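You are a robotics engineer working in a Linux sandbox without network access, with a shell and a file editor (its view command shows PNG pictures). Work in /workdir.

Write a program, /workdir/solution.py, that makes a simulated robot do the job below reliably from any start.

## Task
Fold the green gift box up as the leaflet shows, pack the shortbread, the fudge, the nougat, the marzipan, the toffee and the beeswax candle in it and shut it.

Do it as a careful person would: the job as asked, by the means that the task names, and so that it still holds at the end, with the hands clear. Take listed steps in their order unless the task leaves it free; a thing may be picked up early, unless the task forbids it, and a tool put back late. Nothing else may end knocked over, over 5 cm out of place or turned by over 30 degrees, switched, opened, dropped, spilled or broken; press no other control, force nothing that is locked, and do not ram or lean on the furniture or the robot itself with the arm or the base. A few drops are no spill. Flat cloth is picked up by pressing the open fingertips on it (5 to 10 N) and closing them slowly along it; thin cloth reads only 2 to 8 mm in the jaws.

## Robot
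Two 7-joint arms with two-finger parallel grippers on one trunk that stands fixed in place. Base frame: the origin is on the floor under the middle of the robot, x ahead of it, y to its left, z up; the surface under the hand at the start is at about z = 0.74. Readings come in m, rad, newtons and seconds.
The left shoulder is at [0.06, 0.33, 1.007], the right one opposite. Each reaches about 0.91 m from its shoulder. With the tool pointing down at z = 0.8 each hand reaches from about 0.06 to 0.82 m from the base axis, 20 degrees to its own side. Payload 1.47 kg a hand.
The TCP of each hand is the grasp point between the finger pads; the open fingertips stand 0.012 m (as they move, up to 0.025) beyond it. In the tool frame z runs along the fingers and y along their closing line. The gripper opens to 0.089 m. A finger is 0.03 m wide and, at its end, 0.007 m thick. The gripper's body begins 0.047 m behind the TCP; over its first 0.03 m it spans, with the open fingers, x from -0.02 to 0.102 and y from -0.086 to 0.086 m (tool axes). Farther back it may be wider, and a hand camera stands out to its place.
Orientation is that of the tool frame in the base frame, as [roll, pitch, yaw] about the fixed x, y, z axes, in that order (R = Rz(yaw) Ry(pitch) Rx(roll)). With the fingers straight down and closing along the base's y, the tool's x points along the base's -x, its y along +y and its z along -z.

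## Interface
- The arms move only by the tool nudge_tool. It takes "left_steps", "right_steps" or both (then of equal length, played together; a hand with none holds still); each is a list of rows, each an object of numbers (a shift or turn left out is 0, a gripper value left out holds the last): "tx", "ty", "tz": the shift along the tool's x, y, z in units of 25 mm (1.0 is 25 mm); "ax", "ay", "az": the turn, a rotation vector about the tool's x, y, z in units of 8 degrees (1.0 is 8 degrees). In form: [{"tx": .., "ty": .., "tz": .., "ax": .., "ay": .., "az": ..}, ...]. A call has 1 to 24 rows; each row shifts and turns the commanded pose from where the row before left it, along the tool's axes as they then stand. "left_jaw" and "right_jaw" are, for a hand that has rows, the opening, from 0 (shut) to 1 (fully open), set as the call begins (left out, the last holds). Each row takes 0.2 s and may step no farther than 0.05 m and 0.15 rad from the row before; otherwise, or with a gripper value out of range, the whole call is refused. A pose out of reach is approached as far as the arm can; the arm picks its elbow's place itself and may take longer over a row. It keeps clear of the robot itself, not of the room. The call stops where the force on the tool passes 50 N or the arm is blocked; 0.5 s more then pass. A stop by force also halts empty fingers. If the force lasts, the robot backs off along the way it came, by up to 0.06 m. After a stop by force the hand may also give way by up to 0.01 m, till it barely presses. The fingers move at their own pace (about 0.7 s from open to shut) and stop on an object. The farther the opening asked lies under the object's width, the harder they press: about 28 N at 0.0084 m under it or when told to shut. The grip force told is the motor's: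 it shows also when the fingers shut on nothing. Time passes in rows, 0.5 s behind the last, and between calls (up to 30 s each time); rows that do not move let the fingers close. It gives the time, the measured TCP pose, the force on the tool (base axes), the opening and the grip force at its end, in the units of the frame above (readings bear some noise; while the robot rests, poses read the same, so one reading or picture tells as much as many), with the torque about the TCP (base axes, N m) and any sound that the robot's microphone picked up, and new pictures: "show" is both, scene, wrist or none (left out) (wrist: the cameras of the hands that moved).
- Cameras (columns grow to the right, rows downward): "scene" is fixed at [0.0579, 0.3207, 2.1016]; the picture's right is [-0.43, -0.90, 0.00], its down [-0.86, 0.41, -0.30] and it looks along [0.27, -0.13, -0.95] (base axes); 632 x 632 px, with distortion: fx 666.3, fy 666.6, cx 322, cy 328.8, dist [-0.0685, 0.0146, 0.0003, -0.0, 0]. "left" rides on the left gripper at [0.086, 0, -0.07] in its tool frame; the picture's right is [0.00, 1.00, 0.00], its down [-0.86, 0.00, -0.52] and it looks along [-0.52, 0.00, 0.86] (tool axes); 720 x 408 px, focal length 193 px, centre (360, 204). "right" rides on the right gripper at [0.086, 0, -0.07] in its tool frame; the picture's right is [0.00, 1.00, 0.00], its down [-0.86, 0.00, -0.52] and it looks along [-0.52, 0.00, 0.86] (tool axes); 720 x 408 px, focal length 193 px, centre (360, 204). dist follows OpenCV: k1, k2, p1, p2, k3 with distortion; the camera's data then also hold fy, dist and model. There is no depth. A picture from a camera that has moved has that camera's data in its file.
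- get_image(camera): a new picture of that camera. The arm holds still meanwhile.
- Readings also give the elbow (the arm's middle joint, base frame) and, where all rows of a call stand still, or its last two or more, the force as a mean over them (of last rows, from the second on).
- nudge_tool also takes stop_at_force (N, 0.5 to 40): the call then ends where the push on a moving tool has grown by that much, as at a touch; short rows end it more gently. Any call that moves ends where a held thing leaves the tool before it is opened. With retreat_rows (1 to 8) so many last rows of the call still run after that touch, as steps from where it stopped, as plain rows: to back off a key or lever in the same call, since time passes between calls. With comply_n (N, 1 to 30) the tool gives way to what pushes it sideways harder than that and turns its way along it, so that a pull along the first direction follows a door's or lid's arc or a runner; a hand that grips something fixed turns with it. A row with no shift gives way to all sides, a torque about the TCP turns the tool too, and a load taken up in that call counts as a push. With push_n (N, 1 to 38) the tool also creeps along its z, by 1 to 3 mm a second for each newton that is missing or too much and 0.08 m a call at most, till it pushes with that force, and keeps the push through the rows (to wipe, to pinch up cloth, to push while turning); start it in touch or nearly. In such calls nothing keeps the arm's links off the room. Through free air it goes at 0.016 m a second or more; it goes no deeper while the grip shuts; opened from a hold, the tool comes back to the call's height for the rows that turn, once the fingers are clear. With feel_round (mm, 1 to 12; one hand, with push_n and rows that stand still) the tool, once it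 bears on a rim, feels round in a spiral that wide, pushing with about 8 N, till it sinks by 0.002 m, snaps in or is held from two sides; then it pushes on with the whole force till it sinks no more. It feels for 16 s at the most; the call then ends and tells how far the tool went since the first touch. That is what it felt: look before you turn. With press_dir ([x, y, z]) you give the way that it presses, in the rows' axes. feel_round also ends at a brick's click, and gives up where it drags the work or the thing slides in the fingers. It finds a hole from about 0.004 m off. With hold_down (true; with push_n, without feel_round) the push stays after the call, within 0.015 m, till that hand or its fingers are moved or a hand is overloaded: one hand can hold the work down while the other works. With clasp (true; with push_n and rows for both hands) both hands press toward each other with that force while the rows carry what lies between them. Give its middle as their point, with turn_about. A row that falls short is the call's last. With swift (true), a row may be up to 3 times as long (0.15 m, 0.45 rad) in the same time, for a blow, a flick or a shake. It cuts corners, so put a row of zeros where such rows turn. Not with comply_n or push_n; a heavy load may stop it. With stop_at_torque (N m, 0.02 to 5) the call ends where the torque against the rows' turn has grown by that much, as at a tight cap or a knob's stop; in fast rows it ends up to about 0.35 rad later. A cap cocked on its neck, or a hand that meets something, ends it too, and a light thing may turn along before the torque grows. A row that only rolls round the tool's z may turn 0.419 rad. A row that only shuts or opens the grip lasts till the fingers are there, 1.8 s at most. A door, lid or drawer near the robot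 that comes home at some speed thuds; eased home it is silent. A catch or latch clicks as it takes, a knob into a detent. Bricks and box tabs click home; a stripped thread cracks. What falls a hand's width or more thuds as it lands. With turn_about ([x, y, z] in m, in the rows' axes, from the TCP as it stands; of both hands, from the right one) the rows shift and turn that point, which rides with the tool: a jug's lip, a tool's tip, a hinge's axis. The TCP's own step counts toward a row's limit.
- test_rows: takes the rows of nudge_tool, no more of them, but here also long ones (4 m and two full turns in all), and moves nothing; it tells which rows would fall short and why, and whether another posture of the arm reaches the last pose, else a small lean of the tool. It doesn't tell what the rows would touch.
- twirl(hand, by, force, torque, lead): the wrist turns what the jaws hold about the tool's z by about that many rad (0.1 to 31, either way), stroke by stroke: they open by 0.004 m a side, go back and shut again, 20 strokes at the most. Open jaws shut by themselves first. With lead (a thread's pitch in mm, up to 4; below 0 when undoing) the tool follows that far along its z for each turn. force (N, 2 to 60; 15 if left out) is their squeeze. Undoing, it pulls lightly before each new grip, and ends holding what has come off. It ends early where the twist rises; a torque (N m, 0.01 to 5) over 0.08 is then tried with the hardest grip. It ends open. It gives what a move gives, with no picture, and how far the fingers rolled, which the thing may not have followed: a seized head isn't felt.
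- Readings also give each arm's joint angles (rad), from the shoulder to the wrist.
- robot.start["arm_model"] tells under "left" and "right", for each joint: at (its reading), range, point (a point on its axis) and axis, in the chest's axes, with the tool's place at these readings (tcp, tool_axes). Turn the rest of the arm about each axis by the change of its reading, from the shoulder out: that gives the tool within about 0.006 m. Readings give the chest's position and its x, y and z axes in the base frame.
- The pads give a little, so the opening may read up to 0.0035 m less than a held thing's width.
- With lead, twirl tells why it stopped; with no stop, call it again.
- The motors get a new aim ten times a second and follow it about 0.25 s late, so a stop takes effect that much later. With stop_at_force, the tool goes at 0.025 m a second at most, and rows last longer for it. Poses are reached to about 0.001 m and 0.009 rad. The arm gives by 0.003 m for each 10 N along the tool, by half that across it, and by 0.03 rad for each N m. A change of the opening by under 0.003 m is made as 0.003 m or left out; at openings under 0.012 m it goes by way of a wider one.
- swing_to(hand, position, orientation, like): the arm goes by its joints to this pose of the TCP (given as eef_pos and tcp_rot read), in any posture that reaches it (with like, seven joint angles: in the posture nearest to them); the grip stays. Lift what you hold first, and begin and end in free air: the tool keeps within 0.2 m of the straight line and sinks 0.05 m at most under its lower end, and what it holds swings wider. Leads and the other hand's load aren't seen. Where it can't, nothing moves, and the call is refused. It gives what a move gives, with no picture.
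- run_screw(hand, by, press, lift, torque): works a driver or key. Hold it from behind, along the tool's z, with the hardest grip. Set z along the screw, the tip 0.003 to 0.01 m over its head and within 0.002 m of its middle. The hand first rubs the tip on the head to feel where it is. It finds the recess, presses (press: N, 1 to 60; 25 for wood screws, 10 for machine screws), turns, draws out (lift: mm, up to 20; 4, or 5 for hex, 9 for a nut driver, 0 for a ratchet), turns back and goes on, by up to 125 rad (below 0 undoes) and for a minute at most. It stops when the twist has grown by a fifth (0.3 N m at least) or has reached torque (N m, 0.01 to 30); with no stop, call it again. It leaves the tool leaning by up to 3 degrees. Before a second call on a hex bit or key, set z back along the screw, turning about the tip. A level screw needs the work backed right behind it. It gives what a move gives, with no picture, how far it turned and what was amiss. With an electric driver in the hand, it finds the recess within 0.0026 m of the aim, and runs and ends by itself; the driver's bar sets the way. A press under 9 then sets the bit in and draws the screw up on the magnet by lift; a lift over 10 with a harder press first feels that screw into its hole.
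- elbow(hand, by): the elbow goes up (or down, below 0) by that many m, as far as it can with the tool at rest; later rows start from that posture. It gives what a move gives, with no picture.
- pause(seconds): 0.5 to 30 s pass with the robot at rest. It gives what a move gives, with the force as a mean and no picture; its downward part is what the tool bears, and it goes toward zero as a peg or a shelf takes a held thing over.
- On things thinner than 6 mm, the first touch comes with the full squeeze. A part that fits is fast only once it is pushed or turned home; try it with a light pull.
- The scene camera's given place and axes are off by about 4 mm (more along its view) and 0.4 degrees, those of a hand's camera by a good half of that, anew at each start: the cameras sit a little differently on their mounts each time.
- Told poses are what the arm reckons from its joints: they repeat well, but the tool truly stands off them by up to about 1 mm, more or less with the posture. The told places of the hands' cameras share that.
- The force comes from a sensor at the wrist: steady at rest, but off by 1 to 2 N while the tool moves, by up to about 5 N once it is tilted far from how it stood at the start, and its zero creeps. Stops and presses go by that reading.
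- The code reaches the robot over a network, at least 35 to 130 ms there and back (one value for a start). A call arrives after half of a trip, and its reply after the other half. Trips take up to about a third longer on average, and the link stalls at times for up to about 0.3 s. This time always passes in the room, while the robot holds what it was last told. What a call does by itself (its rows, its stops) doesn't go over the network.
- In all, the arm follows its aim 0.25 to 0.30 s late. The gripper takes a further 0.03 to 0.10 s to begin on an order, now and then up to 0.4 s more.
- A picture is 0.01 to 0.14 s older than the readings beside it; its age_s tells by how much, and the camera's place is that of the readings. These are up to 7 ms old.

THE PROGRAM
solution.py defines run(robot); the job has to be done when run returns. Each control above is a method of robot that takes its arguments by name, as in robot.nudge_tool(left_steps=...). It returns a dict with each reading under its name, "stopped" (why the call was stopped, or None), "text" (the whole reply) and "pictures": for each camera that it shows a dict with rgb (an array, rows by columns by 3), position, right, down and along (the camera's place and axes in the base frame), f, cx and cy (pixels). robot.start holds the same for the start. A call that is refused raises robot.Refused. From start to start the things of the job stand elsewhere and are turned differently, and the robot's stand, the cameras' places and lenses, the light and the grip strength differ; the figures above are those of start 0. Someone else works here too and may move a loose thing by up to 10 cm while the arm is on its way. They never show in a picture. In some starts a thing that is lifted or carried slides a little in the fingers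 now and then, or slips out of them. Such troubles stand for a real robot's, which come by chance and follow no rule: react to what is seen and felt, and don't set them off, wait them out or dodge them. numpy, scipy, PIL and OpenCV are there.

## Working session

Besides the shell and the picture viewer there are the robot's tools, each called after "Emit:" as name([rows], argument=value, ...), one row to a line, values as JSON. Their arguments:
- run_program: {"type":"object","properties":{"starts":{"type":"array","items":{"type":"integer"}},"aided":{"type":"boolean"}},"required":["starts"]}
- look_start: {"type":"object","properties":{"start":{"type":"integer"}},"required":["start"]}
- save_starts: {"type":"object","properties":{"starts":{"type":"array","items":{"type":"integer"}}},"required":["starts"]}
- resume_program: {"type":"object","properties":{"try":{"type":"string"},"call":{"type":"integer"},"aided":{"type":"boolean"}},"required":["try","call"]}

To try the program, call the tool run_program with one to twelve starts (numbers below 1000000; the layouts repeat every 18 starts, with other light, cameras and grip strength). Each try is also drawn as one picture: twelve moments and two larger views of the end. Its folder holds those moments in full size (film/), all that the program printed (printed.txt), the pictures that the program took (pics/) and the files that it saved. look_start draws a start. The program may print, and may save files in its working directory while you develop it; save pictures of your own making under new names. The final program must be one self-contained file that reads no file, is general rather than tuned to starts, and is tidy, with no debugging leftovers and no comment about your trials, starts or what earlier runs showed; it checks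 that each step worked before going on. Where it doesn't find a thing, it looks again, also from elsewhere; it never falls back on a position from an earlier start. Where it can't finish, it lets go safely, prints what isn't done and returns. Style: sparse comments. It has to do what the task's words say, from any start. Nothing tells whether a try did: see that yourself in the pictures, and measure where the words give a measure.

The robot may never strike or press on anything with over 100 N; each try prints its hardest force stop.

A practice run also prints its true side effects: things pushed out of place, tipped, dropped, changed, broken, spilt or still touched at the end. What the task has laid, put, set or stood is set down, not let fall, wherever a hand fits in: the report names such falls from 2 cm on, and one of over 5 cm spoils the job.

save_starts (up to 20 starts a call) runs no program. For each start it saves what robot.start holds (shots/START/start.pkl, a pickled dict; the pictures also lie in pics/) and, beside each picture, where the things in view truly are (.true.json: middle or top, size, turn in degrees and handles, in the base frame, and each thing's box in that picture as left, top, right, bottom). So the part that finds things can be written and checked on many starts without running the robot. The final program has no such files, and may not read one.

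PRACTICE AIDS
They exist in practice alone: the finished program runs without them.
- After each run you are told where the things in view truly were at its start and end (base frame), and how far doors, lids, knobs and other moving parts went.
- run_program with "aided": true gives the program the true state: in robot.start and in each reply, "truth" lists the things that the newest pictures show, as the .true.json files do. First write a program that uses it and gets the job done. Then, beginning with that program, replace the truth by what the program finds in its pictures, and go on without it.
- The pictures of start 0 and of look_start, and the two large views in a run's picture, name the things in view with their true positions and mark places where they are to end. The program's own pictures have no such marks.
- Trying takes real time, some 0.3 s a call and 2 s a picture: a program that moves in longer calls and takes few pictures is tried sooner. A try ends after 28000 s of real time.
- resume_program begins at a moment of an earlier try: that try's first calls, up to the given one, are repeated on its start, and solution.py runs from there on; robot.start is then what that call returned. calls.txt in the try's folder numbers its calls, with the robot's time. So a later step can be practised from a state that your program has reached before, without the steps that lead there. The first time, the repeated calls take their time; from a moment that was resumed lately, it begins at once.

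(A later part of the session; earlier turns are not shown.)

```bash
cd /workdir; cat src/e_job.py
```

```text
# A point of the crease, the azimuth in which the flap lies from it, its length, and how far it is folded over.
# The tuck is creased only lightly: its spring is what keeps the lid shut.
FLAPS = {'near side': (V(-HALF_U, -0.005, 0), 180, 0.049, 169), 'far side': (V(HALF_U, 0.005, 0), 0, 0.049, 169),
         'near wing': (V(-0.0925, 0.205, 0), 180, 0.04, 169), 'far wing': (V(0.0925, 0.205, 0), 0, 0.04, 169),
         'inner wall': (V(0, -0.128, 0), 270, 0.05, 140), 'tuck': (V(0, 0.269, 0), 90, 0.041, 100)}
SLOTS = {'shortbread': (-0.052, 0.03), 'fudge': (0.002, 0.033), 'nougat': (0.052, 0.03),
         'marzipan': (0.002, -0.03), 'toffee': (-0.052, -0.031), 'beeswax candle': (0.054, -0.031)}
FRONT, BACK = V(0, -HALF_V, CARD / 2), V(0, HALF_V, CARD / 2)


def flap_turn(out, cam, skew, tilt):
    return rot(az(out), skew) @ ori(cam, tilt, out)


def pad(M, out, w):
    """The lower corner of the pad that lies towards azimuth out."""
    return V(lowest(M)[0], np.sign(M[:, 1] @ az(out)) * w / 2, tip_ext(w))


class Job(Bench):
    def expect(self, angles):
        for name, angle in angles.items():
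            for full in self.box.names:
                if full.endswith(name):
                    self.box[full] = angle

    def until(self, what, step, *args):
        """Repeat a step till it reports that it has worked."""
        note('STEP', what, args[:1])  # DEV
        if not any(step(*args) for _ in range(4)):
            raise Failed(f'{what} did not work')

    def lift_edge(self, h, hinge, out, length, M, force=15, w=0.055):
        """Bear on a flap's cut edge with one pad and take it up along its arc. Returns where its crease was felt."""
        g, o, rest, tip = self.g, az(out), 0, pad(M, out, w)
        inward = lambda a: (M.T @ -radial(out, a)).tolist()
        for _ in range(3):
            touch = tip - V(0, 0, length * np.sin(D(rest)))
            p = hinge + o * (length * np.cos(D(rest)) + 0.004) - 0.0006 * UP
            g.move({h: [self.P(hinge + o * (length + 0.004) + 0.005 * UP, M, tip)]})
            g.tare(h)
            g.move({h: [self.P(p, M, tip), self.P(p - 0.007 * o, M, tip)]}, step=0.003)
            self.rep(h, 'in', touch)  # DEV
            g.move({h: [g.shifted(h, 0.0003 * k * UP) for k in range(1, 4)]}, push_n=force + 1, press_dir=inward(rest))
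            self.rep(h, 'in', touch)  # DEV
            if not rest:
                hinge = hinge + o * np.clip(o @ (self.at(h, touch) - hinge) - length + 0.002, -0.003, 0.003)
            reached = 0
            for goal, rows in ((42, 5), (72, 3)):
                d = self.at(h, touch) - hinge
                now = np.degrees(np.arctan2(d[2], o @ d))
                load = lambda a: self.axes @ (radial(out, a) * force - radial(out, a + 90) * 4 * np.clip((a - rest) / 15, 0, 1))
                arc = [g.loaded(h, self.P(hinge + length * radial(out, a), M, touch), load(a), touch)[0] for a in np.linspace(now, goal, rows + 1)]
                g.move({h: [g.shifted(h, x - arc[0]) for x in arc[1:]]}, push_n=force, press_dir=inward((now + goal) / 2 - 5))
                self.rep(h, f'a{goal}', touch)  # DEV
                if self.force(h) @ radial(out, goal) < 0.2 * force:
                    break
                reached = goal
            p, high = self.at(h, tip), length + 0.012
            g.move({h: [self.P(x, M, tip) for x in (p, V(*p[:2], high) + 0.01 * o, hinge + o * (length + 0.004) + high * UP)]}, step=0.015)
            if reached == 72:
                break
            rest = max(rest, 3, 0.6 * (reached - 8))
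        return hinge

    def over(self, hinge, out, length, cam, skew, a):
        """The back of the shut fingers against a flap that stands at angle a."""
        M = flap_turn(out, cam, skew, np.interp(a, (40, 120), (3, 25)))
        back = V(lowest(M)[0], -np.sign(M[:, 1] @ az(out)) * 0.007, TIP[2])
        return self.P(hinge + CARD / 2 * (UP + radial(out, a - 90)) + 0.675 * length * radial(out, a), M, back)

    def squash(self, hinge, out, length, cam, skew):
        M = flap_turn(out, cam, skew, 14)
        return [self.P(hinge + CARD / 2 * UP + r * length * radial(out, a) + n * radial(out, a - 90), M, lowest(M))
                for a, r, n in ((135, 0.65, 0.003), (150, 0.78, 0.0015), (160, 0.82, 0.0015), (169, 0.82, 0.0015))]

    def flap(self, name, spots, least):
        """Fold a flap up and well over, as it springs back."""
        g, (hinge, out, length, most) = self.g, FLAPS[name]
        far = 135 if most > 150 else most

        def ways():
            found = []
            for skew, h, cam in product((0, 12, -12, 24, -24), [OTHER[h] for h in spots], (out + 90, out - 90)):
                M, how = flap_turn(out, cam, skew, 5), (hinge, out, length, cam, skew)
                edge = hinge + az(out) * (length + 0.004)
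                keys = [self.P(p, M, pad(M, out, 0.055)) for p in (edge + 0.06 * UP, edge, hinge + length * radial(out, 85))]
                keys += [self.over(*how, a) for a in (90, far)] + self.squash(*how)[-1:] * (most > 150)
                found.append(Way(h, 0.055, keys, (cam, skew), abs(skew) / 60 + 0.02 * ((az(cam)[1] > 0.5) == (h == R))))
            return found

        way = self.arrange(ways, self.stances(spots))
        h, (cam, skew) = way.hand, way.detail
        if self.box[name] < 25:
            hinge = self.lift_edge(h, hinge, out, length, flap_turn(out, cam, skew, 5))
        M, p, how = flap_turn(out, cam, skew, 3), hinge + az(out) * (length + 0.008), (hinge, out, length, cam, skew)
        g.move({h: [self.P(p + (length + 0.011) * UP, M)] * 2 + [self.P(p + 0.01 * UP, M, V(lowest(M)[0], 0, TIP[2]))]}, jaw={h: 0}, step=0.02)
        g.move({h: [self.over(*how, a) for a in np.linspace(27, far, 8)]}, step=0.012)
        self.rep(h, 'over')  # DEV
        if most > 150:
            g.move({h: self.squash(*how)}, step=0.005)
            self.rep(h, 'squash', snap=True)  # DEV
        g.wait(2 if most > 150 else 0.5)
        back = [self.over(*how, a) for a in np.linspace(far - 20, 62, 5)]
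        g.move({h: back + [raised(back[-1], 0.045)] * 2}, step=0.015)
        self.box[name] = 0.53 * most
        if name == 'inner wall':
            self.expect({'inner wall': 66, 'wall top': 6, 'front wall': 1})
        self.see(name)
        return self.box[name] > least

    def ear_pose(self, su, sv, M, a):
        e = V(-su * np.sin(D(a)), sv * np.cos(D(a)), 0)
        n = V(-su * np.cos(D(a)), -sv * np.sin(D(a)), 0)
        stand = CARD / 2 + 0.015 * abs(M[:, 0] @ n) + 0.007 * abs(M[:, 1] @ n) + max(0, -0.022 * M[:, 2] @ n)
        slant = np.interp(a, (-58, -35), (0.004, 0))
        z = np.interp(a, (40, 100), (0.007, 0.019)) + (M @ (TIP - lowest(M)))[2]
        return self.P(V(su * HALF_U, sv * 0.0733, z) + 0.04 * e - (stand + slant) * n, M)

    def ear(self, su, sv):
        """Sweep an ear round; low down, so that the side does not give way instead."""
        end, out = 'far' if su > 0 else 'near', 90 - 90 * su
        name = f"{end} {'back' if sv > 0 else 'front'} ear"

        def ways():
            found = []
            for (h, own), to in product(((L, 90), (R, 270)), [out + su * sv * t for t in (0, 35, 70, -30)]):
                for cam, lean in [(own + t, 10) for t in (0, 45, -45, 90, -90)] + [(to + t, 20) for t in (180, 0, 150, 210)]:
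                    M = ori(cam, lean, to)
                    keys = [self.ear_pose(su, sv, M, a) for a in (-58, 0, 60, 163)]
                    cost = lean / 200 + 0.05 * (1 - az(cam) @ az(own)) + 0.1 * (1 - az(to) @ az(out + su * sv * 15))
                    found.append(Way(h, 0, [raised(keys[0], 0.06)] + keys, M, cost))
            return found

        way = self.arrange(ways, self.stances({L: [(0, 0.05), (0.045, 0.02), (0.04, 0.15)], R: [(0, -0.05), (-0.035, -0.02), (0, -0.1)]}))
        g, h, at = self.g, way.hand, lambda a: self.ear_pose(su, sv, way.detail, a)
        note('ear', su, sv, np.round(split(way.detail)[1]), np.round(np.degrees(split(way.detail)[0])))  # DEV
        g.move({h: [at(-58)]}, step=0.025)
        g.move({h: [at(a) for a in np.linspace(-38, 163, 11)] + [at(163)]}, step=0.018)
        self.rep(h, 'ear')  # DEV
        g.move({h: [at(a) for a in (140, 115, 90, 72)] + [raised(at(72), 0.06)] * 2}, step=0.02)
        self.box[name] = 82
        self.see(end + ' side', name)
        return self.box[name] > 68

    def front_wall(self):
        """Take the front wall by its creased inner wall and stand it up."""
        g = self.g

        def grasp(cam, skew, a, r=0.025):
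            return self.P(FRONT + 0.0515 * radial(270, a) + r * radial(270, 75 + a / 6), flap_turn(270, cam, skew, 15 - a / 6))

        def ways():
            return [Way(R, 0.045, [grasp(cam, skew, 0, 0.07), grasp(cam, skew, 0), self.P(V(0, -0.06, 0.03), flap_turn(270, cam, skew, 0))],
                        (cam, skew), abs(skew) / 60) for skew in (0, -10, -20, 10) for cam in (0, 180)]

        cam, skew = self.arrange(ways, self.stances({L: [(0, 0.05)]})).detail
        g.move({R: [grasp(cam, skew, 0)]}, step=0.02)
        g.grip(R, 0)
        self.rep(R, f'pinch {g.width(R)}')  # DEV
        g.move({R: [grasp(cam, skew, a) for a in (10, 25, 40, 55, 70, 80, 91)]}, step=0.008)
        self.rep(R, 'raised')  # DEV
        g.wait(2)
        M = flap_turn(270, cam, skew, 0)
        g.move({R: [g.cmd[R], self.P(V(0, -0.095, 0.08), M), self.P(V(0, -0.105, 0.115), M)]}, jaw={R: 0.05}, step=0.012)
        self.expect({'front wall': 46, 'wall top': 6, 'inner wall': 29})
        self.see('front wall', 'inner wall')
        return self.box['front wall'] > 30

    def roll(self):
        """Roll the inner wall over the front ears and down till its tabs click into the base."""
        g, w = self.g, 0.04
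        M = self.axes.T @ g.cmd[R][1]
        finger = V(0, np.sign(M[1, 1]) * (w / 2 + 0.0035), tip_ext(w))

        def pushing(wall, top, inner):
            a = wall + inner
            p = FRONT + 0.0479 * radial(270, wall) + 0.0069 * radial(270, wall + top) + 0.037 * radial(270, a)
            return self.P(p + (CARD / 2 + 0.003 * abs(np.sin(D(a)))) * radial(270, a - 90), M, finger)

        g.move({R: [self.P(V(0, -0.15, 0.115), M, finger), self.P(V(0, -0.145, 0.076), M, finger)]}, jaw={R: w})
        for part in ([(46, 4, 35), (64, 5, 45), (77, 6, 62), (82, 7, 80), (84, 9, 98)], [(85, 12, 118)] * 2 + [(85, 20, 138)]):
            g.move({R: [pushing(*a) for a in part]}, step=0.008)
            self.rep(R, 'roll', finger, snap=True)  # DEV
        for v, z, jaw in ((-0.069, 0.026, 0.03), (-0.0705, 0.022, 0.021), (-0.0725, 0.02, 0.013), (-0.0734, 0.02, 0)):
            self.straddle(V(0, v, z), M, jaw)
        if g.width(R) < 0.022:
            self.expect({'front wall': 90, 'wall top': 88, 'inner wall': 91, 'front ear': 90, 'side': 89})
            self.latch(M)
        g.grip(R, 0.04)
        g.move({R: [g.shifted(R, 0.085 * UP)] * 2})
        self.see('front wall', 'inner wall')
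        return self.box['front wall'] > 80

    def straddle(self, p, M, jaw):
        self.g.move({R: [self.P(p, M, V(0, 0, tip_ext(jaw)))] * 3}, jaw={R: jaw}, step=0.01)
        self.rep(R, f"w {jaw} {self.g.width(R)} {self.g.last['right_finger_force']}", snap=jaw == 0)  # DEV
        return self.g.last['text'].count('click')

    def latch(self, M):
        """The right hand squeezes the double wall at its foot again and again while the left bears on its top."""
        g = self.g
        self.straddle(V(0, -0.069, 0.022), M, 0.02)
        M = ori(round(split(M)[1] / 180) * 180, 12, 180)
        for v, jaw in ((-0.069, 0.02), (-0.0725, 0), (-0.0725, 0.0125)):
            self.straddle(V(-0.05, v, 0.011), M, jaw)
        self.let_go()
        poses = [self.P(V(0.08, -0.0715, 0.05), N, lowest(N))
                 for N in (ori(to + cam, lean, to) for to, lean, cam in product((10, 30, 55, 80), (25, 33), (0, 60, -60, 90, -90)))]
        pose = self.go([Way(L, 0, [raised(p, 0.03), p], p, 0.01 * i) for i, p in enumerate(poses)], 0.075, R).detail
        g.move({L: [raised(pose, 0.008)]})
        g.tare(L)
        clicks = 0
        for down, inward in ((0.003, 0.001), (0.008, 0.003), (0.012, 0.005), (0.015, 0.006), (0.018, 0.007), (0.021, 0.008)):
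            g.move({L: [(pose[0] + self.axes @ V(0, inward, -down), pose[1])]}, step=0.003)
            self.rep(L, f'press {down}', lowest(pose[1]))  # DEV
            clicks += g.last['text'].count('click')
            if g.wrench(L)[2] > 31:
                break
        for _ in range(6):
            done = clicks > 1
            clicks += self.straddle(V(-0.05, -0.0715, 0.011), M, 0.016) + self.straddle(V(-0.05, -0.073, 0.011), M, 0)
            self.rep(L, 'L', lowest(pose[1]))  # DEV
            if done:
                break
        self.straddle(V(-0.05, -0.0725, 0.011), M, 0.016)
        g.move({L: [pose, raised(pose, 0.05)]})

    def back_wall(self):
        """Crease the back wall by tipping the tray up over it; the tray stays tipped and the lid flat."""
        g, corner = self.g, V(-0.015, 0, TIP[2])
        at = lambda M, a, gap=0: self.P(BACK + (0.1551 + gap) * radial(270, a) + 0.033 * radial(270, a + 90), M, corner)

        def ways():
            turns = [(ori(270, lean, 270), cost) for lean, cost in ((20, 0), (12, 0.2), (28, 0.2))]
            return [Way(R, 0, [raised(at(M, 0, 0.008), 0.05)] + [at(M, a) for a in (0, 30, 60, 93)], M, cost) for M, cost in turns]

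        stances = [((0, 0.112, CARD), ori(90 + cam, 33, 90 + off)) for cam, off in ((0, 0), (0, 20), (0, -20), (30, 0), (-30, 0))]
        M = self.arrange(ways, {L: stances}).detail
        g.move({R: [at(M, 0, 0.008), at(M, 0, 0.002)]}, step=0.02)
        g.tare(R)
        g.move({R: [at(M, 0, -0.003)]}, step=0.003)
        for a0, a1 in ((0, 15), (15, 40), (40, 65), (65, 93)):
            g.move({R: [g.shifted(R, at(M, a)[0] - at(M, a0)[0]) for a in np.linspace(a0, a1, 6)[1:]]},
                   push_n=8, press_dir=(M.T @ -radial(270, (a0 + a1) / 2)).tolist())
            self.rep(R, f'tip {a1}', corner, snap=a1 == 93)  # DEV
        g.wait(2)
        g.move({R: [at(M, a, -0.001) for a in (80, 65, 50)] + [at(M, 45, 0.02)] + [raised(at(M, 45, 0.02), 0.04)] * 2}, step=0.02)
        self.expect({'base': 38, 'wall top': 78, 'inner wall': 101})
        self.see('base')
        return self.box['base'] > 20

    def tray_down(self):
        """Press the tray back on to the table by its double wall, which seats that wall too."""
        g = self.g
        self.let_go()
        at = lambda M, a, gap=0: self.P(BACK + 0.1503 * radial(270, a) + (0.0494 + gap) * radial(270, a + 90), M)
        turns = [(ori(cam, lean, 270), lean / 30 + abs(cam - 270) / 900) for lean in (0, 8, 16) for cam in (270, 225, 315)]
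        tipped = self.box['base']
        M = self.go([Way(R, 0, [at(M, tipped, 0.03), at(M, 0)], M, cost) for M, cost in turns]).detail
        g.move({R: [at(M, a) for a in np.linspace(tipped, 2, 5)]}, step=0.012)
        g.move({R: [at(M, 0), g.loaded(R, at(M, 0, -0.001), 36 * UP, TIP)]}, step=0.004)
        self.rep(R, 'ridge', snap=True)  # DEV
        g.move({R: [at(M, 0)] + [at(M, 0, 0.06)] * 2})
        self.expect({'base': 0, 'back wall': 39, 'wall top': 86, 'inner wall': 94})
        self.see('back wall')

    def grasps(self, name):
        """Ways to take a thing from where it stands to its slot."""
        g, (length, width, _), thing = self.g, THINGS[name][0], self.things[name]
        slot, rim, ways = self.centre + self.axes @ V(*SLOTS[name], CARD), self.box.outline(), []
        walls = rim[(rim[:, 2] > TABLE + 0.01) & (rim[:, 2] < TABLE + 0.06), :2]

        def free(middle, cam, w):
            """The room left beside the fingers."""
            F = np.array([middle + x * az(cam) + s * (w / 2 + y) * az(cam + 90) for x, y, s in product((-0.015, 0, 0.015), (0, 0.008), (-1, 1))])
            gaps = [beside(other, F - t.middle, t.yaw).min() for other, t in self.things.items() if other != name]
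            bulk = np.array([middle + 0.092 * az(cam)] + [middle + s * 0.055 * az(cam + 90) for s in (-1, 1)])
            behind = np.linalg.norm(bulk[:, None, :2] - g.fence, axis=-1).min(1) * np.sign(g.back(bulk[:, 1]) - bulk[:, 0]) - 0.022
            return min(gaps + [np.linalg.norm(F[:, None, :2] - walls, axis=-1).min() - 0.005]), behind.min()

        for turn in range(0, 360, 90 if length > width else 30):
            size, cam = length if turn % 180 == 90 else width, thing.yaw + turn
            gap, behind = free(thing.middle, cam, size)
            for end in self.box.state[2] + V(270, 90) + 90 * (size > width):
                cost = 0.1 * (size > width) + max(0, 0.01 - gap) * 60 + max(0, 0.006 - free(slot, end, size)[0]) * 60 + max(0, 0.01 - behind) * 12
                for h in (R, L):
                    home = np.degrees(np.arctan2(*(g.arm[h].pt[1] - thing.middle)[1::-1]))
                    for lean, to in ((0, 0), (12, cam), (12, cam + 180), (10, home), (10, home + 180), (20, cam + 180)):
                        M = ori(cam, lean, to)
                        N, up = rot(UP, end - cam) @ M, (0.007 + 0.0002 * lean) * UP
                        pick, place = ((p + up - T @ V(0, 0, tip_ext(size)), T) for p, T in ((thing.middle, M), (slot, N)))
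                        own = az(270 if h == R else 90)
                        extra = lean / 100 + abs(M[2, 1]) + 0.25 * (h == L) + 0.04 * (2 - own @ (az(cam) + az(end)))
                        keys = [raised(pick, 0.065), pick, raised(pick, 0.065)]
                        ways.append(Way(h, size + np.clip(gap, 0.007, 0.018), keys, (size, place), cost + extra))
        rated = []
        for way in sorted(ways, key=lambda w: w.cost):
            if len(rated) > 12 and way.cost > rated[0].cost + 0.9:
                break
            score = g.glance(way.hand, [raised(way.detail[1], 0.062), way.detail[1]], way.jaw)[0]
            if score > 0.15:
                rated.append(way._replace(cost=way.cost + 1 - score))
        return rated

    def spot(self, name, views, span):
        """Look for a thing around where it was; tells whether it was found."""
        near = self.things[name].middle
        sighting = Sighting(*self.eyes.find(name, views, near, span, TABLE + CARD * self.packed(name)))
        sighting = self.spotted(name, views, sighting)  # DEV
        if sighting.score > 0.5:
            self.things[name] = sighting
        return sighting.score > 0.5

    def seek(self, name):
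        """Look for a thing from several places."""
        self.things.pop(name, None)
        for x, y in ((0, -0.3), (0, -0.08), (0.1, -0.22), (-0.1, -0.22), (0, -0.42)):
            self.look_down(R, self.centre + V(x, y, 0), 0.22)
            self.find_things([n for n in THINGS if not self.packed(n)], self.pictures([R]))
            if name in self.things:
                return
        raise Failed(f'the {name} is not found')

    def stays(self, name, h):
        """Look at a thing under the hand; tells whether it still stands as planned for."""
        before = self.things[name]
        views = self.pictures([h])
        if not (self.spot(name, views, 0.03) or self.spot(name, views, 0.15)):
            self.g.move({h: [self.g.shifted(h, 0.03 * UP)]})
            self.seek(name)
            return False
        now = self.things[name]
        return np.linalg.norm(now.middle - before.middle) < 0.012 and abs((now.yaw - before.yaw + 90) % 180 - 90) < 12

    def holds(self, h):
        return self.g.last[h + '_finger_force'] > 5 and self.g.width(h) > 0.012

    def pack(self, name):
        g = self.g
        if name not in self.things:
            self.seek(name)
        self.above()
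        planned, box = self.things[name], self.box.state[:3].copy()
        way = self.go(self.grasps(name))
        h, (size, place) = way.hand, way.detail

        def pick():
            now = self.things[name]
            turn = rot(UP, (now.yaw - planned.yaw + 90) % 180 - 90)
            return now.middle + turn @ (way.keys[1][0] - planned.middle), turn @ way.keys[1][1]

        for height in (0.028, 0):
            if not self.stays(name, h) or g.move({h: [raised(pick(), height)] * 2}, step=0.02 if height else 0.005, stop_at_force=8):
                g.move({h: [g.shifted(h, 0.03 * UP)]})
                return False
        for w in (size - 0.004, 0.015):
            g.grip(h, w)
            self.rep(h, f"grip {size} {g.width(h)} {g.last[h + '_finger_force']}")  # DEV
            if self.holds(h):
                break
        g.carrying, size = self.holds(h) and h, max(g.width(h), size * (not self.holds(h)))
        rest = self.things.pop(name)
        if g.carrying and not g.move({h: [g.shifted(h, 0.065 * UP)]}, step=0.02) and self.holds(h):
            rest = Sighting(1, self.centre + self.axes @ V(*SLOTS[name], CARD), box[2] + 90)
            if self.go([Way(h, g.jaw[h], [raised(place, 0.062), place], None, 0)], 0.072) and self.holds(h):
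                self.set_down(h, place, box)
        g.carrying = None
        g.grip(h, size + 0.009)
        p, M = g.cmd[h]
        g.move({h: [(V(*p[:2], TABLE + 0.11), M)] * 2}, step=0.02)
        self.things[name] = rest
        self.stays(name, h)
        thing = self.things[name]
        askew = abs((thing.yaw - self.box.state[2]) % 180 - 90) * (THINGS[name][0][0] > THINGS[name][0][1])
        return np.abs(self.local(thing.middle)[:2] - SLOTS[name]).max() < 0.007 and askew < 12

    def set_down(self, h, place, box):
        g = self.g
        self.see()
        turn = rot(UP, self.box.state[2] - box[2])
        place = self.centre + turn @ (place[0] - V(*box[:2], TABLE)), turn @ place[1]
        if not g.move({h: [raised(place, 0.062), raised(place, 0.028)]}, step=0.02):
            g.tare(h)
            g.move({h: [raised(place, 0.008), raised(place, 0.004), raised(place, 0.002), place]}, step=0.004, stop_at_force=5)
            self.rep(h, f'set {g.width(h)}')  # DEV

    def shut(self):
        """The left hand swings the lid over and cradles it while the right leads the tuck in behind the front wall."""
        g, w, slope = self.g, 0.085, self.box['back wall']

        def behind(N, wall, lid, along, gap=0):
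            p = BACK + 0.0483 * radial(90, wall) + along * radial(90, wall + lid) + (CARD / 2 + gap) * radial(90, wall + lid - 90)
            return self.P(p, N, V(0, -np.sign(N[1, 1]) * (w / 2 + 0.005), tip_ext(w)))

        def cradle(N, z, v=0.079):
            return self.P(V(0, v, z), N, V(0, np.sign(N[1, 1]) * w / 2, tip_ext(w)))

        def swing(N):
            return [behind(N, *a) for a in ((slope, 0, 0.19, 0.05), (slope, 0, 0.13, 0.03), (45, 1, 0.13, 0.012), (60, 4, 0.125, 0.004),
                                            (75, 8, 0.12), (90, 12, 0.11), (90, 25, 0.1), (90, 42, 0.09), (90, 55, 0.085))]

        def ways():
            return [Way(L, w, [raised(swing(N)[0], 0.05)] + swing(N) + [cradle(N, 0.024)], N, 0) for N in (ori(0, 30, 90), ori(180, 30, 90))]

        N = self.arrange(ways, {R: [((0, -0.0991, 0.039), ori(270, 30, 270))]}, 11).detail
        g.move({L: swing(N)[:2]}, step=0.02)
        g.move({L: swing(N)[2:]}, step=0.012)
        self.rep(L, 'pushed', snap=True)  # DEV
        g.move({L: [cradle(N, 0.052, 0.083), cradle(N, 0.041)]}, step=0.005)
        self.rep(L, 'cradle', snap=True)  # DEV
        at = lambda v, z: self.P(V(0, v, z), ori(270, 8, 270), V(-0.015, 0, TIP[2]))
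        (p, M), self.held = g.pose(R), None
        g.move({R: [(p + self.axes @ d, M) for d in (V(0, 0, 0), V(0, -0.004, 0.002), V(0, -0.025, 0.005))] + [at(-0.105, 0.085)]}, step=0.008)
        self.rep(R, 'outside', snap=True)  # DEV
        g.move({R: [at(-0.092, 0.083), at(-0.083, 0.068), at(-0.075, 0.06), at(-0.0625, 0.056)]}, step=0.005)
        self.rep(R, 'tucked', snap=True)  # DEV
        g.move({L: [cradle(N, 0.024)]}, step=0.004)
        self.rep(L, 'down', snap=True)  # DEV
        g.move({R: [at(-0.085, 0.056), at(-0.085, 0.095), at(-0.045, 0.095), at(-0.045, 0.06), at(-0.045, 0.048)]}, step=0.01)
        self.rep(R, 'home', snap=True)  # DEV
        g.move({L: [g.shifted(L, self.axes @ V(0, 0.02, 0.07))]}, step=0.015)
        g.move({R: [g.shifted(R, self.axes @ V(0, -0.04, 0.07))]}, step=0.015)
        g.wait(3)
        self.expect({'back wall': 88, 'lid': 91, 'tuck': 87, 'back ear': 90})
        self.see('lid')
        return self.box['back wall'] + self.box['lid'] > 176

    def fold(self):
        base = {L: [(0.045, 0.02), (0, 0.05)], R: [(-0.035, -0.02), (0, -0.05)]}
        lid = {L: [(0, 0.2), (0.03, 0.2), (0.04, 0.24)], R: [(0, 0.17), (-0.03, 0.17), (0.03, 0.17)]}
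        self.until('folding the near side', self.flap, 'near side', base, 78)
        self.slide(V(-HALF_U, 0, 0.028), 270, V(0.47, 0.14, 8))
        self.until('folding the far side', self.flap, 'far side', base, 78)
        for su, sv in ((1, 1), (-1, 1), (-1, -1), (1, -1)):
            self.until('folding an ear', self.ear, su, sv)
        self.until('creasing the inner wall', self.flap, 'inner wall', {L: [(0, 0.05)]}, 45)
        self.until('raising the front wall', self.front_wall)
        self.until('locking the front wall', self.roll)
        self.slide(V(0, -0.0735, 0.028), 0, V(0.47, 0.02, 8))
        self.until('creasing the back wall', self.back_wall)
        for name, least in (('far wing', 84), ('near wing', 84), ('tuck', 30)):
            self.until(f'folding the {name}', self.flap, name, lid, least)
        self.tray_down()

    def withdraw(self):
        g = self.g
        self.let_go()
        for h in (L, R):
            self.go([Way(h, g.jaw[h], [g.park(h)], None, 0)])


def run(robot):
    job = Job(robot)
    try:
        job.survey()
        job.fold()
        for name in THINGS:
            job.until(f'packing the {name}', job.pack, name)
        job.until('shutting the lid', job.shut)
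        job.withdraw()
    except Failed as why:
        note('FAILED', why)  # DEV
        print(f'Not finished: {why}.')
```

```bash
cd /workdir; cat src/d_bench.py src/z_dev.py
```

```text
Way = namedtuple('Way', 'hand jaw keys detail cost')
Sighting = namedtuple('Sighting', 'score middle yaw')


class Bench:
    """Keeps track of the box and the things, and brings the hands to their work."""

    def __init__(self, robot):
        self.robot, self.g, self.eyes = robot, Hands(robot), Eyes(robot.start)
        self.box, self.things, self.held = self.eyes.box, {}, None

    @property
    def centre(self):
        return V(*self.box.state[:2], TABLE)

    @property
    def axes(self):
        return rot(UP, self.box.state[2])

    def P(self, p, M, point=TIP):
        """The TCP pose that puts a point of the tool at p; p and M are in the box's frame."""
        M = self.axes @ M
        return self.centre + self.axes @ np.asarray(p, float) - M @ point, M

    def local(self, p):
        return (p - self.centre) @ self.axes

    def at(self, h, point=TIP):
        p, M = self.g.pose(h)
        return self.local(p + M @ point)

    def force(self, h):
        return self.g.wrench(h)[:3] @ self.axes

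    def pictures(self, hands=(L, R)):
        return [view for h in hands for view in self.eyes.views(self.robot.get_image(camera=h))]

    def above(self):
        """Note what stands on the table; returns a height that clears it."""
        rim = self.box.outline()
        points = np.vstack([rim[rim[:, 2] > TABLE + 0.01][::2], rim[self.box.panel == 0].mean(0)] + [t.middle for t in self.things.values()])
        radii = np.where(np.arange(len(points))[::-1] < len(self.things), 0.028, 0.002)
        self.g.obstacles = points, points, radii
        return max(0.085, rim[:, 2].max() - TABLE + 0.025)

    def go(self, ways, floor=None, stay=None):
        """Choose the best of some ways to do a thing and take the hand to its first pose."""
        g, clear, best = self.g, self.above(), (-9, None, None, 0)
        hopes = [(g.glance(way.hand, way.keys, way.jaw)[0], way) for way in ways]
        for hope, way in sorted(((s - way.cost, way) for s, way in hopes if s > 0.1), key=lambda x: -x[0])[:25]:
            if hope < best[0] + 0.1:
                break
            score, moves, state = g.plan([(way.hand, way.keys[0], way.jaw)], floor or clear, stay=stay)
            if score > 0:
                score = min(score, g.rate(way.hand, way.keys, way.jaw, state)[0])
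            if score > 0.1 and score - way.cost > best[0]:
                best = score - way.cost, way, moves, score
        if best[1] is None:
            raise Failed('there is no free way for a hand')
        note(f'arrange {best[1].hand} score {best[3]:.2f} cost {best[1].cost:.2f} 0 moves {len(best[2])} {np.round(split(self.axes.T @ best[1].keys[0][1])[1])}')  # DEV
        return best[1] if g.travel(best[2]) else None

    def look_down(self, h, place, height, turn=0):
        """Take a hand to where its camera overlooks a place."""
        cams = [(90 if h == L else 270) + turn + t for t in (0, 30, -30, 60, -60)]
        shifts = [V(x, y, 0) for x in (0, 0.06, -0.06, -0.12) for y in (0, 0.08, -0.08)]
        self.go([Way(h, WMAX, [(V(*place[:2], TABLE + height) + 0.04 * az(cam) + d, ori(cam))], None, 0.04 * i + 3 * np.linalg.norm(d))
                 for i, cam in enumerate(cams) for d in shifts])

    def survey(self):
        """Find the blank, learn how the hand cameras sit, and map the table around it."""
        g, eyes, box = self.g, self.eyes, self.box
        first, waiting = eyes.views(self.robot.start), [L, R]
        for h, y in ((L, 0.32), (R, -0.22), (L, 0.36), (R, -0.26)):
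            if h in waiting and g.swing(h, (V(0.46, y, 1.0), ori(90 if h == L else 285))):
                waiting.remove(h)
        if waiting:
            raise Failed('the arms cannot take up their posture')
        views = self.pictures()
        box.state[:3] = 0.47, 0.17, 0
        box.state = eyes.fit(eyes.search(views + first, 0.27, 60), views, box.spread(0))
        self.find_things(THINGS, views[1:])
        g.fence = eyes.back_line(views + first, self.things)
        for attempt in range(3):
            views = []
            for turn, height in ((45, 0.2), (-35, 0.16)):
                self.look_down(L, self.centre + self.axes @ V(0, 0.13, 0), height, turn)
                self.look_down(R, self.centre + self.axes @ V(0, -0.09, 0), height, -turn)
                views += self.pictures()
            box.state = eyes.fit(eyes.search(views[2:], 0.15, 30), views, box.spread(0), calibrate=True)
            self.seen('survey', views)  # DEV
            if all(eyes.fits(box.state, [view]) for view in views):
                return
        raise Failed('the flat box is not found')

    def find_things(self, names, views):
        for name in names:
            sighting = Sighting(*self.eyes.find(name, views, self.centre - V(0, 0.24, 0), 0.33))
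            note('thing', name, sighting)  # DEV
            if sighting.score > 0.55:
                self.things[name] = sighting

    def see(self, *folded):
        """Look where the box is and how its creases stand; those named may be at any angle."""
        eyes, box = self.eyes, self.box
        for attempt in range(3):
            views = self.pictures()
            state = eyes.track(box.state, views, folded)
            if not eyes.fits(state, views):
                state = eyes.track(eyes.search(views, 0.14, 35), views, folded)
            state = self.seen(folded, views, state)  # DEV
            if state is None: return  # DEV
            if eyes.fits(state, views):
                box.state = state
                return
            self.let_go()
            for h, v in ((L, 0.13), (R, -0.1)):
                self.look_down(h, self.centre + V(0, v, 0), 0.26, 40 * attempt)
        raise Failed('the box is not recognised')

    def moved(self):
        """Look, and tell whether the box has left the place that the hands were sent to."""
        before = self.box.state[:3].copy()
        self.see()
        return (np.abs(self.box.state[:3] - before) > (0.012, 0.012, 4)).any()

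    def stance(self, spot, M):
        pose = self.P(spot, M, lowest(M))
        return [raised(pose, 0.06), pose]

    def stances(self, spots):
        turns = ((0, 0), (0, -35), (0, 35), (60, -35), (-60, 35), (60, 0), (-60, 0), (90, -70), (-90, 70))
        return {h: [((*spot, CARD), ori(to + cam, lean, to + off)) for lean in (25, 33) for cam, off in turns for spot in spots[h]]
                for h, to in ((L, 90), (R, 270)) if h in spots}

    def pair(self, ways, stances):
        """The best pair of a way to work and a stance for the other hand, with the moves that lead there."""
        g, floor, rated, pairs = self.g, self.above(), {}, []
        for h in {OTHER[way.hand] for way in ways}:
            options = [(s, 0.15 + 0.002 * i) for i, s in enumerate(stances[h])]
            if self.held and self.held[0] == h and any(self.held[1] == s[0] for s in stances[h]):
                options.append((self.held[1:], 0))
            rated[h] = [(s, cost) + g.glance(h, self.stance(*s)[1:], 0) for s, cost in options]
        for way in ways:
            score, body = g.glance(way.hand, way.keys, way.jaw)
            mine = [(min(score, steady, segment_gaps(body, other).min() / 0.025), cost, s)
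                    for s, cost, steady, other in rated[OTHER[way.hand]] if min(score, steady) > 0.1]
            pairs += sorted(((hope - cost - way.cost, cost, way, s) for hope, cost, s in mine if hope > 0), key=lambda x: -x[0])[:5]
        best = -9, None
        for hope, cost, way, s in sorted(pairs, key=lambda x: -x[0])[:30]:
            if hope < best[0] + 0.1:
                break
            holder, stance = OTHER[way.hand], self.stance(*s)
            work = [(holder, stance, 0)] * (cost > 0) + [(way.hand, way.keys, way.jaw)]
            score, moves, state = g.plan([(h, poses[0], w) for h, poses, w in work], floor,
                                         self.held[0] if cost and self.held else None, None if cost else holder)
            for h, poses, w in work:
                if score > 0:
                    more, state = g.rate(h, poses, w, state)
                    score = min(score, more)
            if score > 0.15 and score - cost - way.cost > best[0]:
                best = score - cost - way.cost, way, s, cost > 0, moves
                kept = score, cost  # DEV
        if best[1] is None:
            raise Failed('the arms cannot reach this fold')
        note(f'arrange {best[1].hand} score {kept[0]:.2f} cost {best[1].cost:.2f} {kept[1]:.2f} moves {len(best[4])} hold {best[2][0]} {np.round(split(best[2][1])[1])} {np.round(np.degrees(split(best[2][1])[0]))}')  # DEV
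        return best[1:]

    def arrange(self, ways, stances, force=33):
        """Take one hand to its work and hold the box down with the other."""
        for _ in range(4):
            way, stance, anew, moves = self.pair(ways(), stances)
            if anew:
                self.let_go()
            self.g.travel(moves)
            if not self.moved():
                self.hold(OTHER[way.hand], *stance, force)
                return way
            self.let_go()
        raise Failed('the box does not stay in place')

    def hold(self, h, spot, M, force):
        g, pose = self.g, self.stance(spot, M)[1]
        if not self.held:
            g.move({h: [raised(pose, 0.04), raised(pose, 0.006)]})
            g.tare(h)
            g.move({h: [pose, g.loaded(h, pose, force * UP, lowest(M))]}, step=0.005)
        self.held = h, spot, M
        for _ in range(3):
            self.rep(h, 'hold', lowest(M))  # DEV
            lack = force - g.wrench(h)[2]
            if abs(lack) < 4:
                return
            g.move({h: [g.loaded(h, g.cmd[h], lack * UP, lowest(M))]}, step=0.005)
        raise Failed('the box cannot be held down')

    def let_go(self):
        if self.held:
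            h, self.held = self.held[0], None
            pose = self.g.pose(h)
            self.g.move({h: [pose, raised(pose, 0.004), raised(pose, 0.06)]})

    def berth(self, wish):
        """The place (x, y, yaw) nearest to wish that the box can be slid to with room to work around it."""
        start, rim = self.box.state[:3], self.local(self.box.outline()[::2])

        def gaps(place):
            P = rim @ rot(UP, place[2]).T + V(*place[:2], TABLE)
            things = [beside(name, P - t.middle, t.yaw).min() for name, t in self.things.items() if not self.packed(name)]
            return V(min(things, default=1), (self.g.back(P[:, 1]) - P[:, 0]).min())

        def cost(place):
            lack = np.maximum(0, (0.035, 0.05) - gaps(place)) / 0.012
            return (((place - wish) / (0.1, 0.1, 15)) ** 2).sum() + lack @ lack + np.abs(place - start) @ (4, 4, 0.02)

        depth, least = max(0.23, self.g.back(start[1]) - start[0]), np.minimum(gaps(start) - 0.001, 0.006)
        places = [start + (x, y, yaw) for x in np.linspace(-0.08, 0.08, 17) for y in np.linspace(-0.135, 0.06, 14) for yaw in range(-24, 25, 4)]
        for place in sorted((p for p in places if self.g.back(start[1]) - p[0] <= depth + 1e-6), key=cost):
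            if all((gaps(start + t * (place - start)) >= least).all() for t in (0.2, 0.4, 0.6, 0.8, 1)):
                return place

    def packed(self, name):
        return name in self.things and (np.abs(self.local(self.things[name].middle)[:2]) < (0.08, 0.055)).all()

    def slide(self, p, along, wish):
        """Pinch an upright wall at p and slide the box over the table to a better place."""
        g, start = self.g, self.box.state[:3].copy()
        for _ in range(4):
            self.let_go()
            start = self.box.state[:3].copy()
            shift = self.berth(wish) - start
            note('berth', start, shift)  # DEV
            if (np.abs(shift) < (0.008, 0.02, 5)).all():
                return

            def poses(M, part):
                turns = [(t * V(*shift[:2], 0), rot(UP, t * shift[2])) for t in np.linspace(0, part, 5)]
                return [self.P(d @ self.axes + turn @ p, turn @ M) for d, turn in turns]

            turns = [(ori(cam, lean, to), lean / 100) for cam in (along, along + 180) for lean, to in ((0, 0), (12, along), (12, along + 180))]
            way = self.go([Way(h, 0.04, [raised(poses(M, part)[0], 0.045)] + poses(M, part), (M, part), cost + 0.8 * (1 - part) + 0.1 * (h == L))
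                           for h in (L, R) for M, cost in turns for part in (1, 0.5)])
            if not self.moved():
                h, path = way.hand, poses(*way.detail)
                g.move({h: [raised(path[0], 0.035), path[0]]}, step=0.02)
                g.grip(h, 0)
                self.rep(h, 'pinch')  # DEV
                g.move({h: path[1:]}, step=0.012)
                g.grip(h, 0.04)
                g.move({h: [raised(path[-1], 0.06)]})
                self.box.state[:3] += way.detail[1] * shift
                if not self.moved():
                    return


import pickle, time
np.set_printoptions(precision=3, suppress=True, linewidth=200)
_f = open('log.txt', 'w')
_h = open('hist.pkl', 'wb')
TRUTH, CALLS, FRESH = {}, [0], set()
NAMES = {'left side': 'near side', 'right side': 'far side', 'left front ear': 'near front ear', 'right front ear': 'far front ear',
         'left back ear': 'near back ear', 'right back ear': 'far back ear', 'left lid wing': 'near wing', 'right lid wing': 'far wing', 'lid flap': 'tuck'}
SNAP = True


def note(*a):
    _f.write(' '.join(str(x) for x in a) + '\n'); _f.flush()


def keep(*a):
    pickle.dump(a, _h); _h.flush()


def learn(o):
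    for t in o.get('truth', []) or []:
        n = t['name'][15:] if 'now' in t else t['name']
        TRUTH[NAMES.get(n, n)] = t; FRESH.add(NAMES.get(n, n))


def trace(g, control, args):
    o = g.last; CALLS[0] += 1; FRESH.clear()
    for l in o['text'].split('\n'):
        if l.strip() and not l.startswith(('clock', 'left_', 'right_', 'chest', 'stopped in', 'left joints', 'right joints')) and 'stops so far' not in l: note('   |', l[:220])
    if o['stopped']: note('   stopped:', o['stopped'][:150])
    keep('call', CALLS[0], control, {k: v for k, v in args.items() if 'steps' not in k}, {k: v for k, v in o.items() if k not in ('pictures', 'text', 'truth')})
    gap = segment_gaps(*[g.arm[h].capsules(g.joints(h), g.width(h)) for h in (L, R)]).min()
    if gap < 0.008: note(f'   GAP {gap:.3f}')


def short(n):
    return n if ' ' not in n else ''.join(w[0] for w in n.split()) + ('g' if 'wing' in n else '')


def angles():
    return ' '.join(f"{short(n)}={t['now']:.0f}" for n, t in sorted(TRUTH.items()) if n in FRESH and 'now' in t and abs(t['now']) > 0.5)


def _pictures(s, hands=(L, R)):
    views = []
    for h in hands:
        o = s.robot.get_image(camera=h); CALLS[0] += 1; learn(o); views += s.eyes.views(o)
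        views[-1].number = CALLS[0]
    return views


def cams(views):
    return [(v.hand, getattr(v, 'number', 0), {k: x for k, x in v.picture.items() if k != 'rgb'}) for v in views]


def _rep(s, h, tag='', point=TIP, snap=False):
    if snap and SNAP and TRUTH and not DRY(s):
        views = s.pictures([R if h == R or tag in ('pushed', 'cradle', 'down') else L])
        keep('snap', CALLS[0], tag, cams(views), s.box.state.copy(), dict(TRUTH), set(FRESH), dict(s.eyes.mount), s.eyes.gain)
    note(f"#{CALLS[0]} {tag} t={s.g.last['clock']} {h[0]} p={np.round(s.at(h, point) * 1000, 1)} F={np.round(s.force(h), 1)} ", angles())


def DRY(s):
    return getattr(s.robot, 'dry', False) is True


def true_state(s):
    x = s.box.state.copy(); b = TRUTH['green gift box']
    for n in s.box.names:
        if n in FRESH and (s.box[n] or abs(TRUTH[n]['now']) > 3): x[s.box.slot(n)] = TRUTH[n]['now']
    x[:3] = *b['centre'][:2], b['yaw']
    if b['tilt'] > 5:
        x[:2] -= HALF_V * (1 - np.cos(D(b['tilt']))) * az(b['yaw'] + 90)[:2]
        x[s.box.slot('base')] = b['tilt']; x[s.box.slot('back wall')] = 0
    return x


def _seen(s, folded, views, state=None):
    if DRY(s): return None
    st = s.box.state if state is None else state
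    keep('see', CALLS[0], folded, cams(views), s.box.state.copy(), dict(TRUTH), set(FRESH), dict(s.eyes.mount), s.eyes.gain)
    keep('job', CALLS[0], {n: tuple(t) for n, t in s.things.items()}, s.held, s.g.fence, dict(s.g.cmd), dict(s.g.jaw), dict(s.g.zero), st)
    text = f"#{CALLS[0]} see {folded} t={s.g.last['clock']} agree={s.eyes.agreement(st, views).sum(1).round()} d={((st - s.box.state)[:3] * (1000, 1000, 1)).round(1)}"
    if not TRUTH:
        note(text, ' '.join(f'{short(n)}={st[s.box.slot(n)]:.0f}' for n in s.box.names if st[s.box.slot(n)]))
        return state
    x = true_state(s); e = st - x
    note(text, 'err', (e[:3] * (1000, 1000, 1)).round(1), ' '.join(f'{short(n)}={x[i]:.0f}' + (f'({e[i]:+.0f})' if abs(e[i]) > 3 else '') + '?' * (n not in FRESH and n != 'base') for n in s.box.names for i in [s.box.slot(n)] if st[i] or x[i]))
    if state is None: return None
    if np.abs(e[:2]).max() < 0.003 and abs(e[2]) < 1.2: x[:3] = st[:3]
    else: note('   VISION OVERRULED')
    s.box.state = x
    return None


def _spotted(s, name, views, sighting):
    if DRY(s): return s.things[name]
    keep('spot', CALLS[0], name, cams(views), s.box.state.copy(), dict(TRUTH), set(FRESH), dict(s.eyes.mount), s.eyes.gain, tuple(s.things[name]))
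    text = f'#{CALLS[0]} spot {name} {sighting.score:.2f} local {(s.local(sighting.middle) * 1000).round(1)} {sighting.yaw}'
    if name in FRESH:
        t = TRUTH[name]; text += f" err {((sighting.middle[:2] - t['centre'][:2]) * 1000).round(1)} {(sighting.yaw - t['yaw'] + 90) % 180 - 90:.0f} tilt {t['tilt']} z {t['foot_top_z']}"
    note(text)
    return sighting


Bench.rep, Bench.seen, Bench.pictures, Bench.spotted = _rep, _seen, _pictures, _spotted
```

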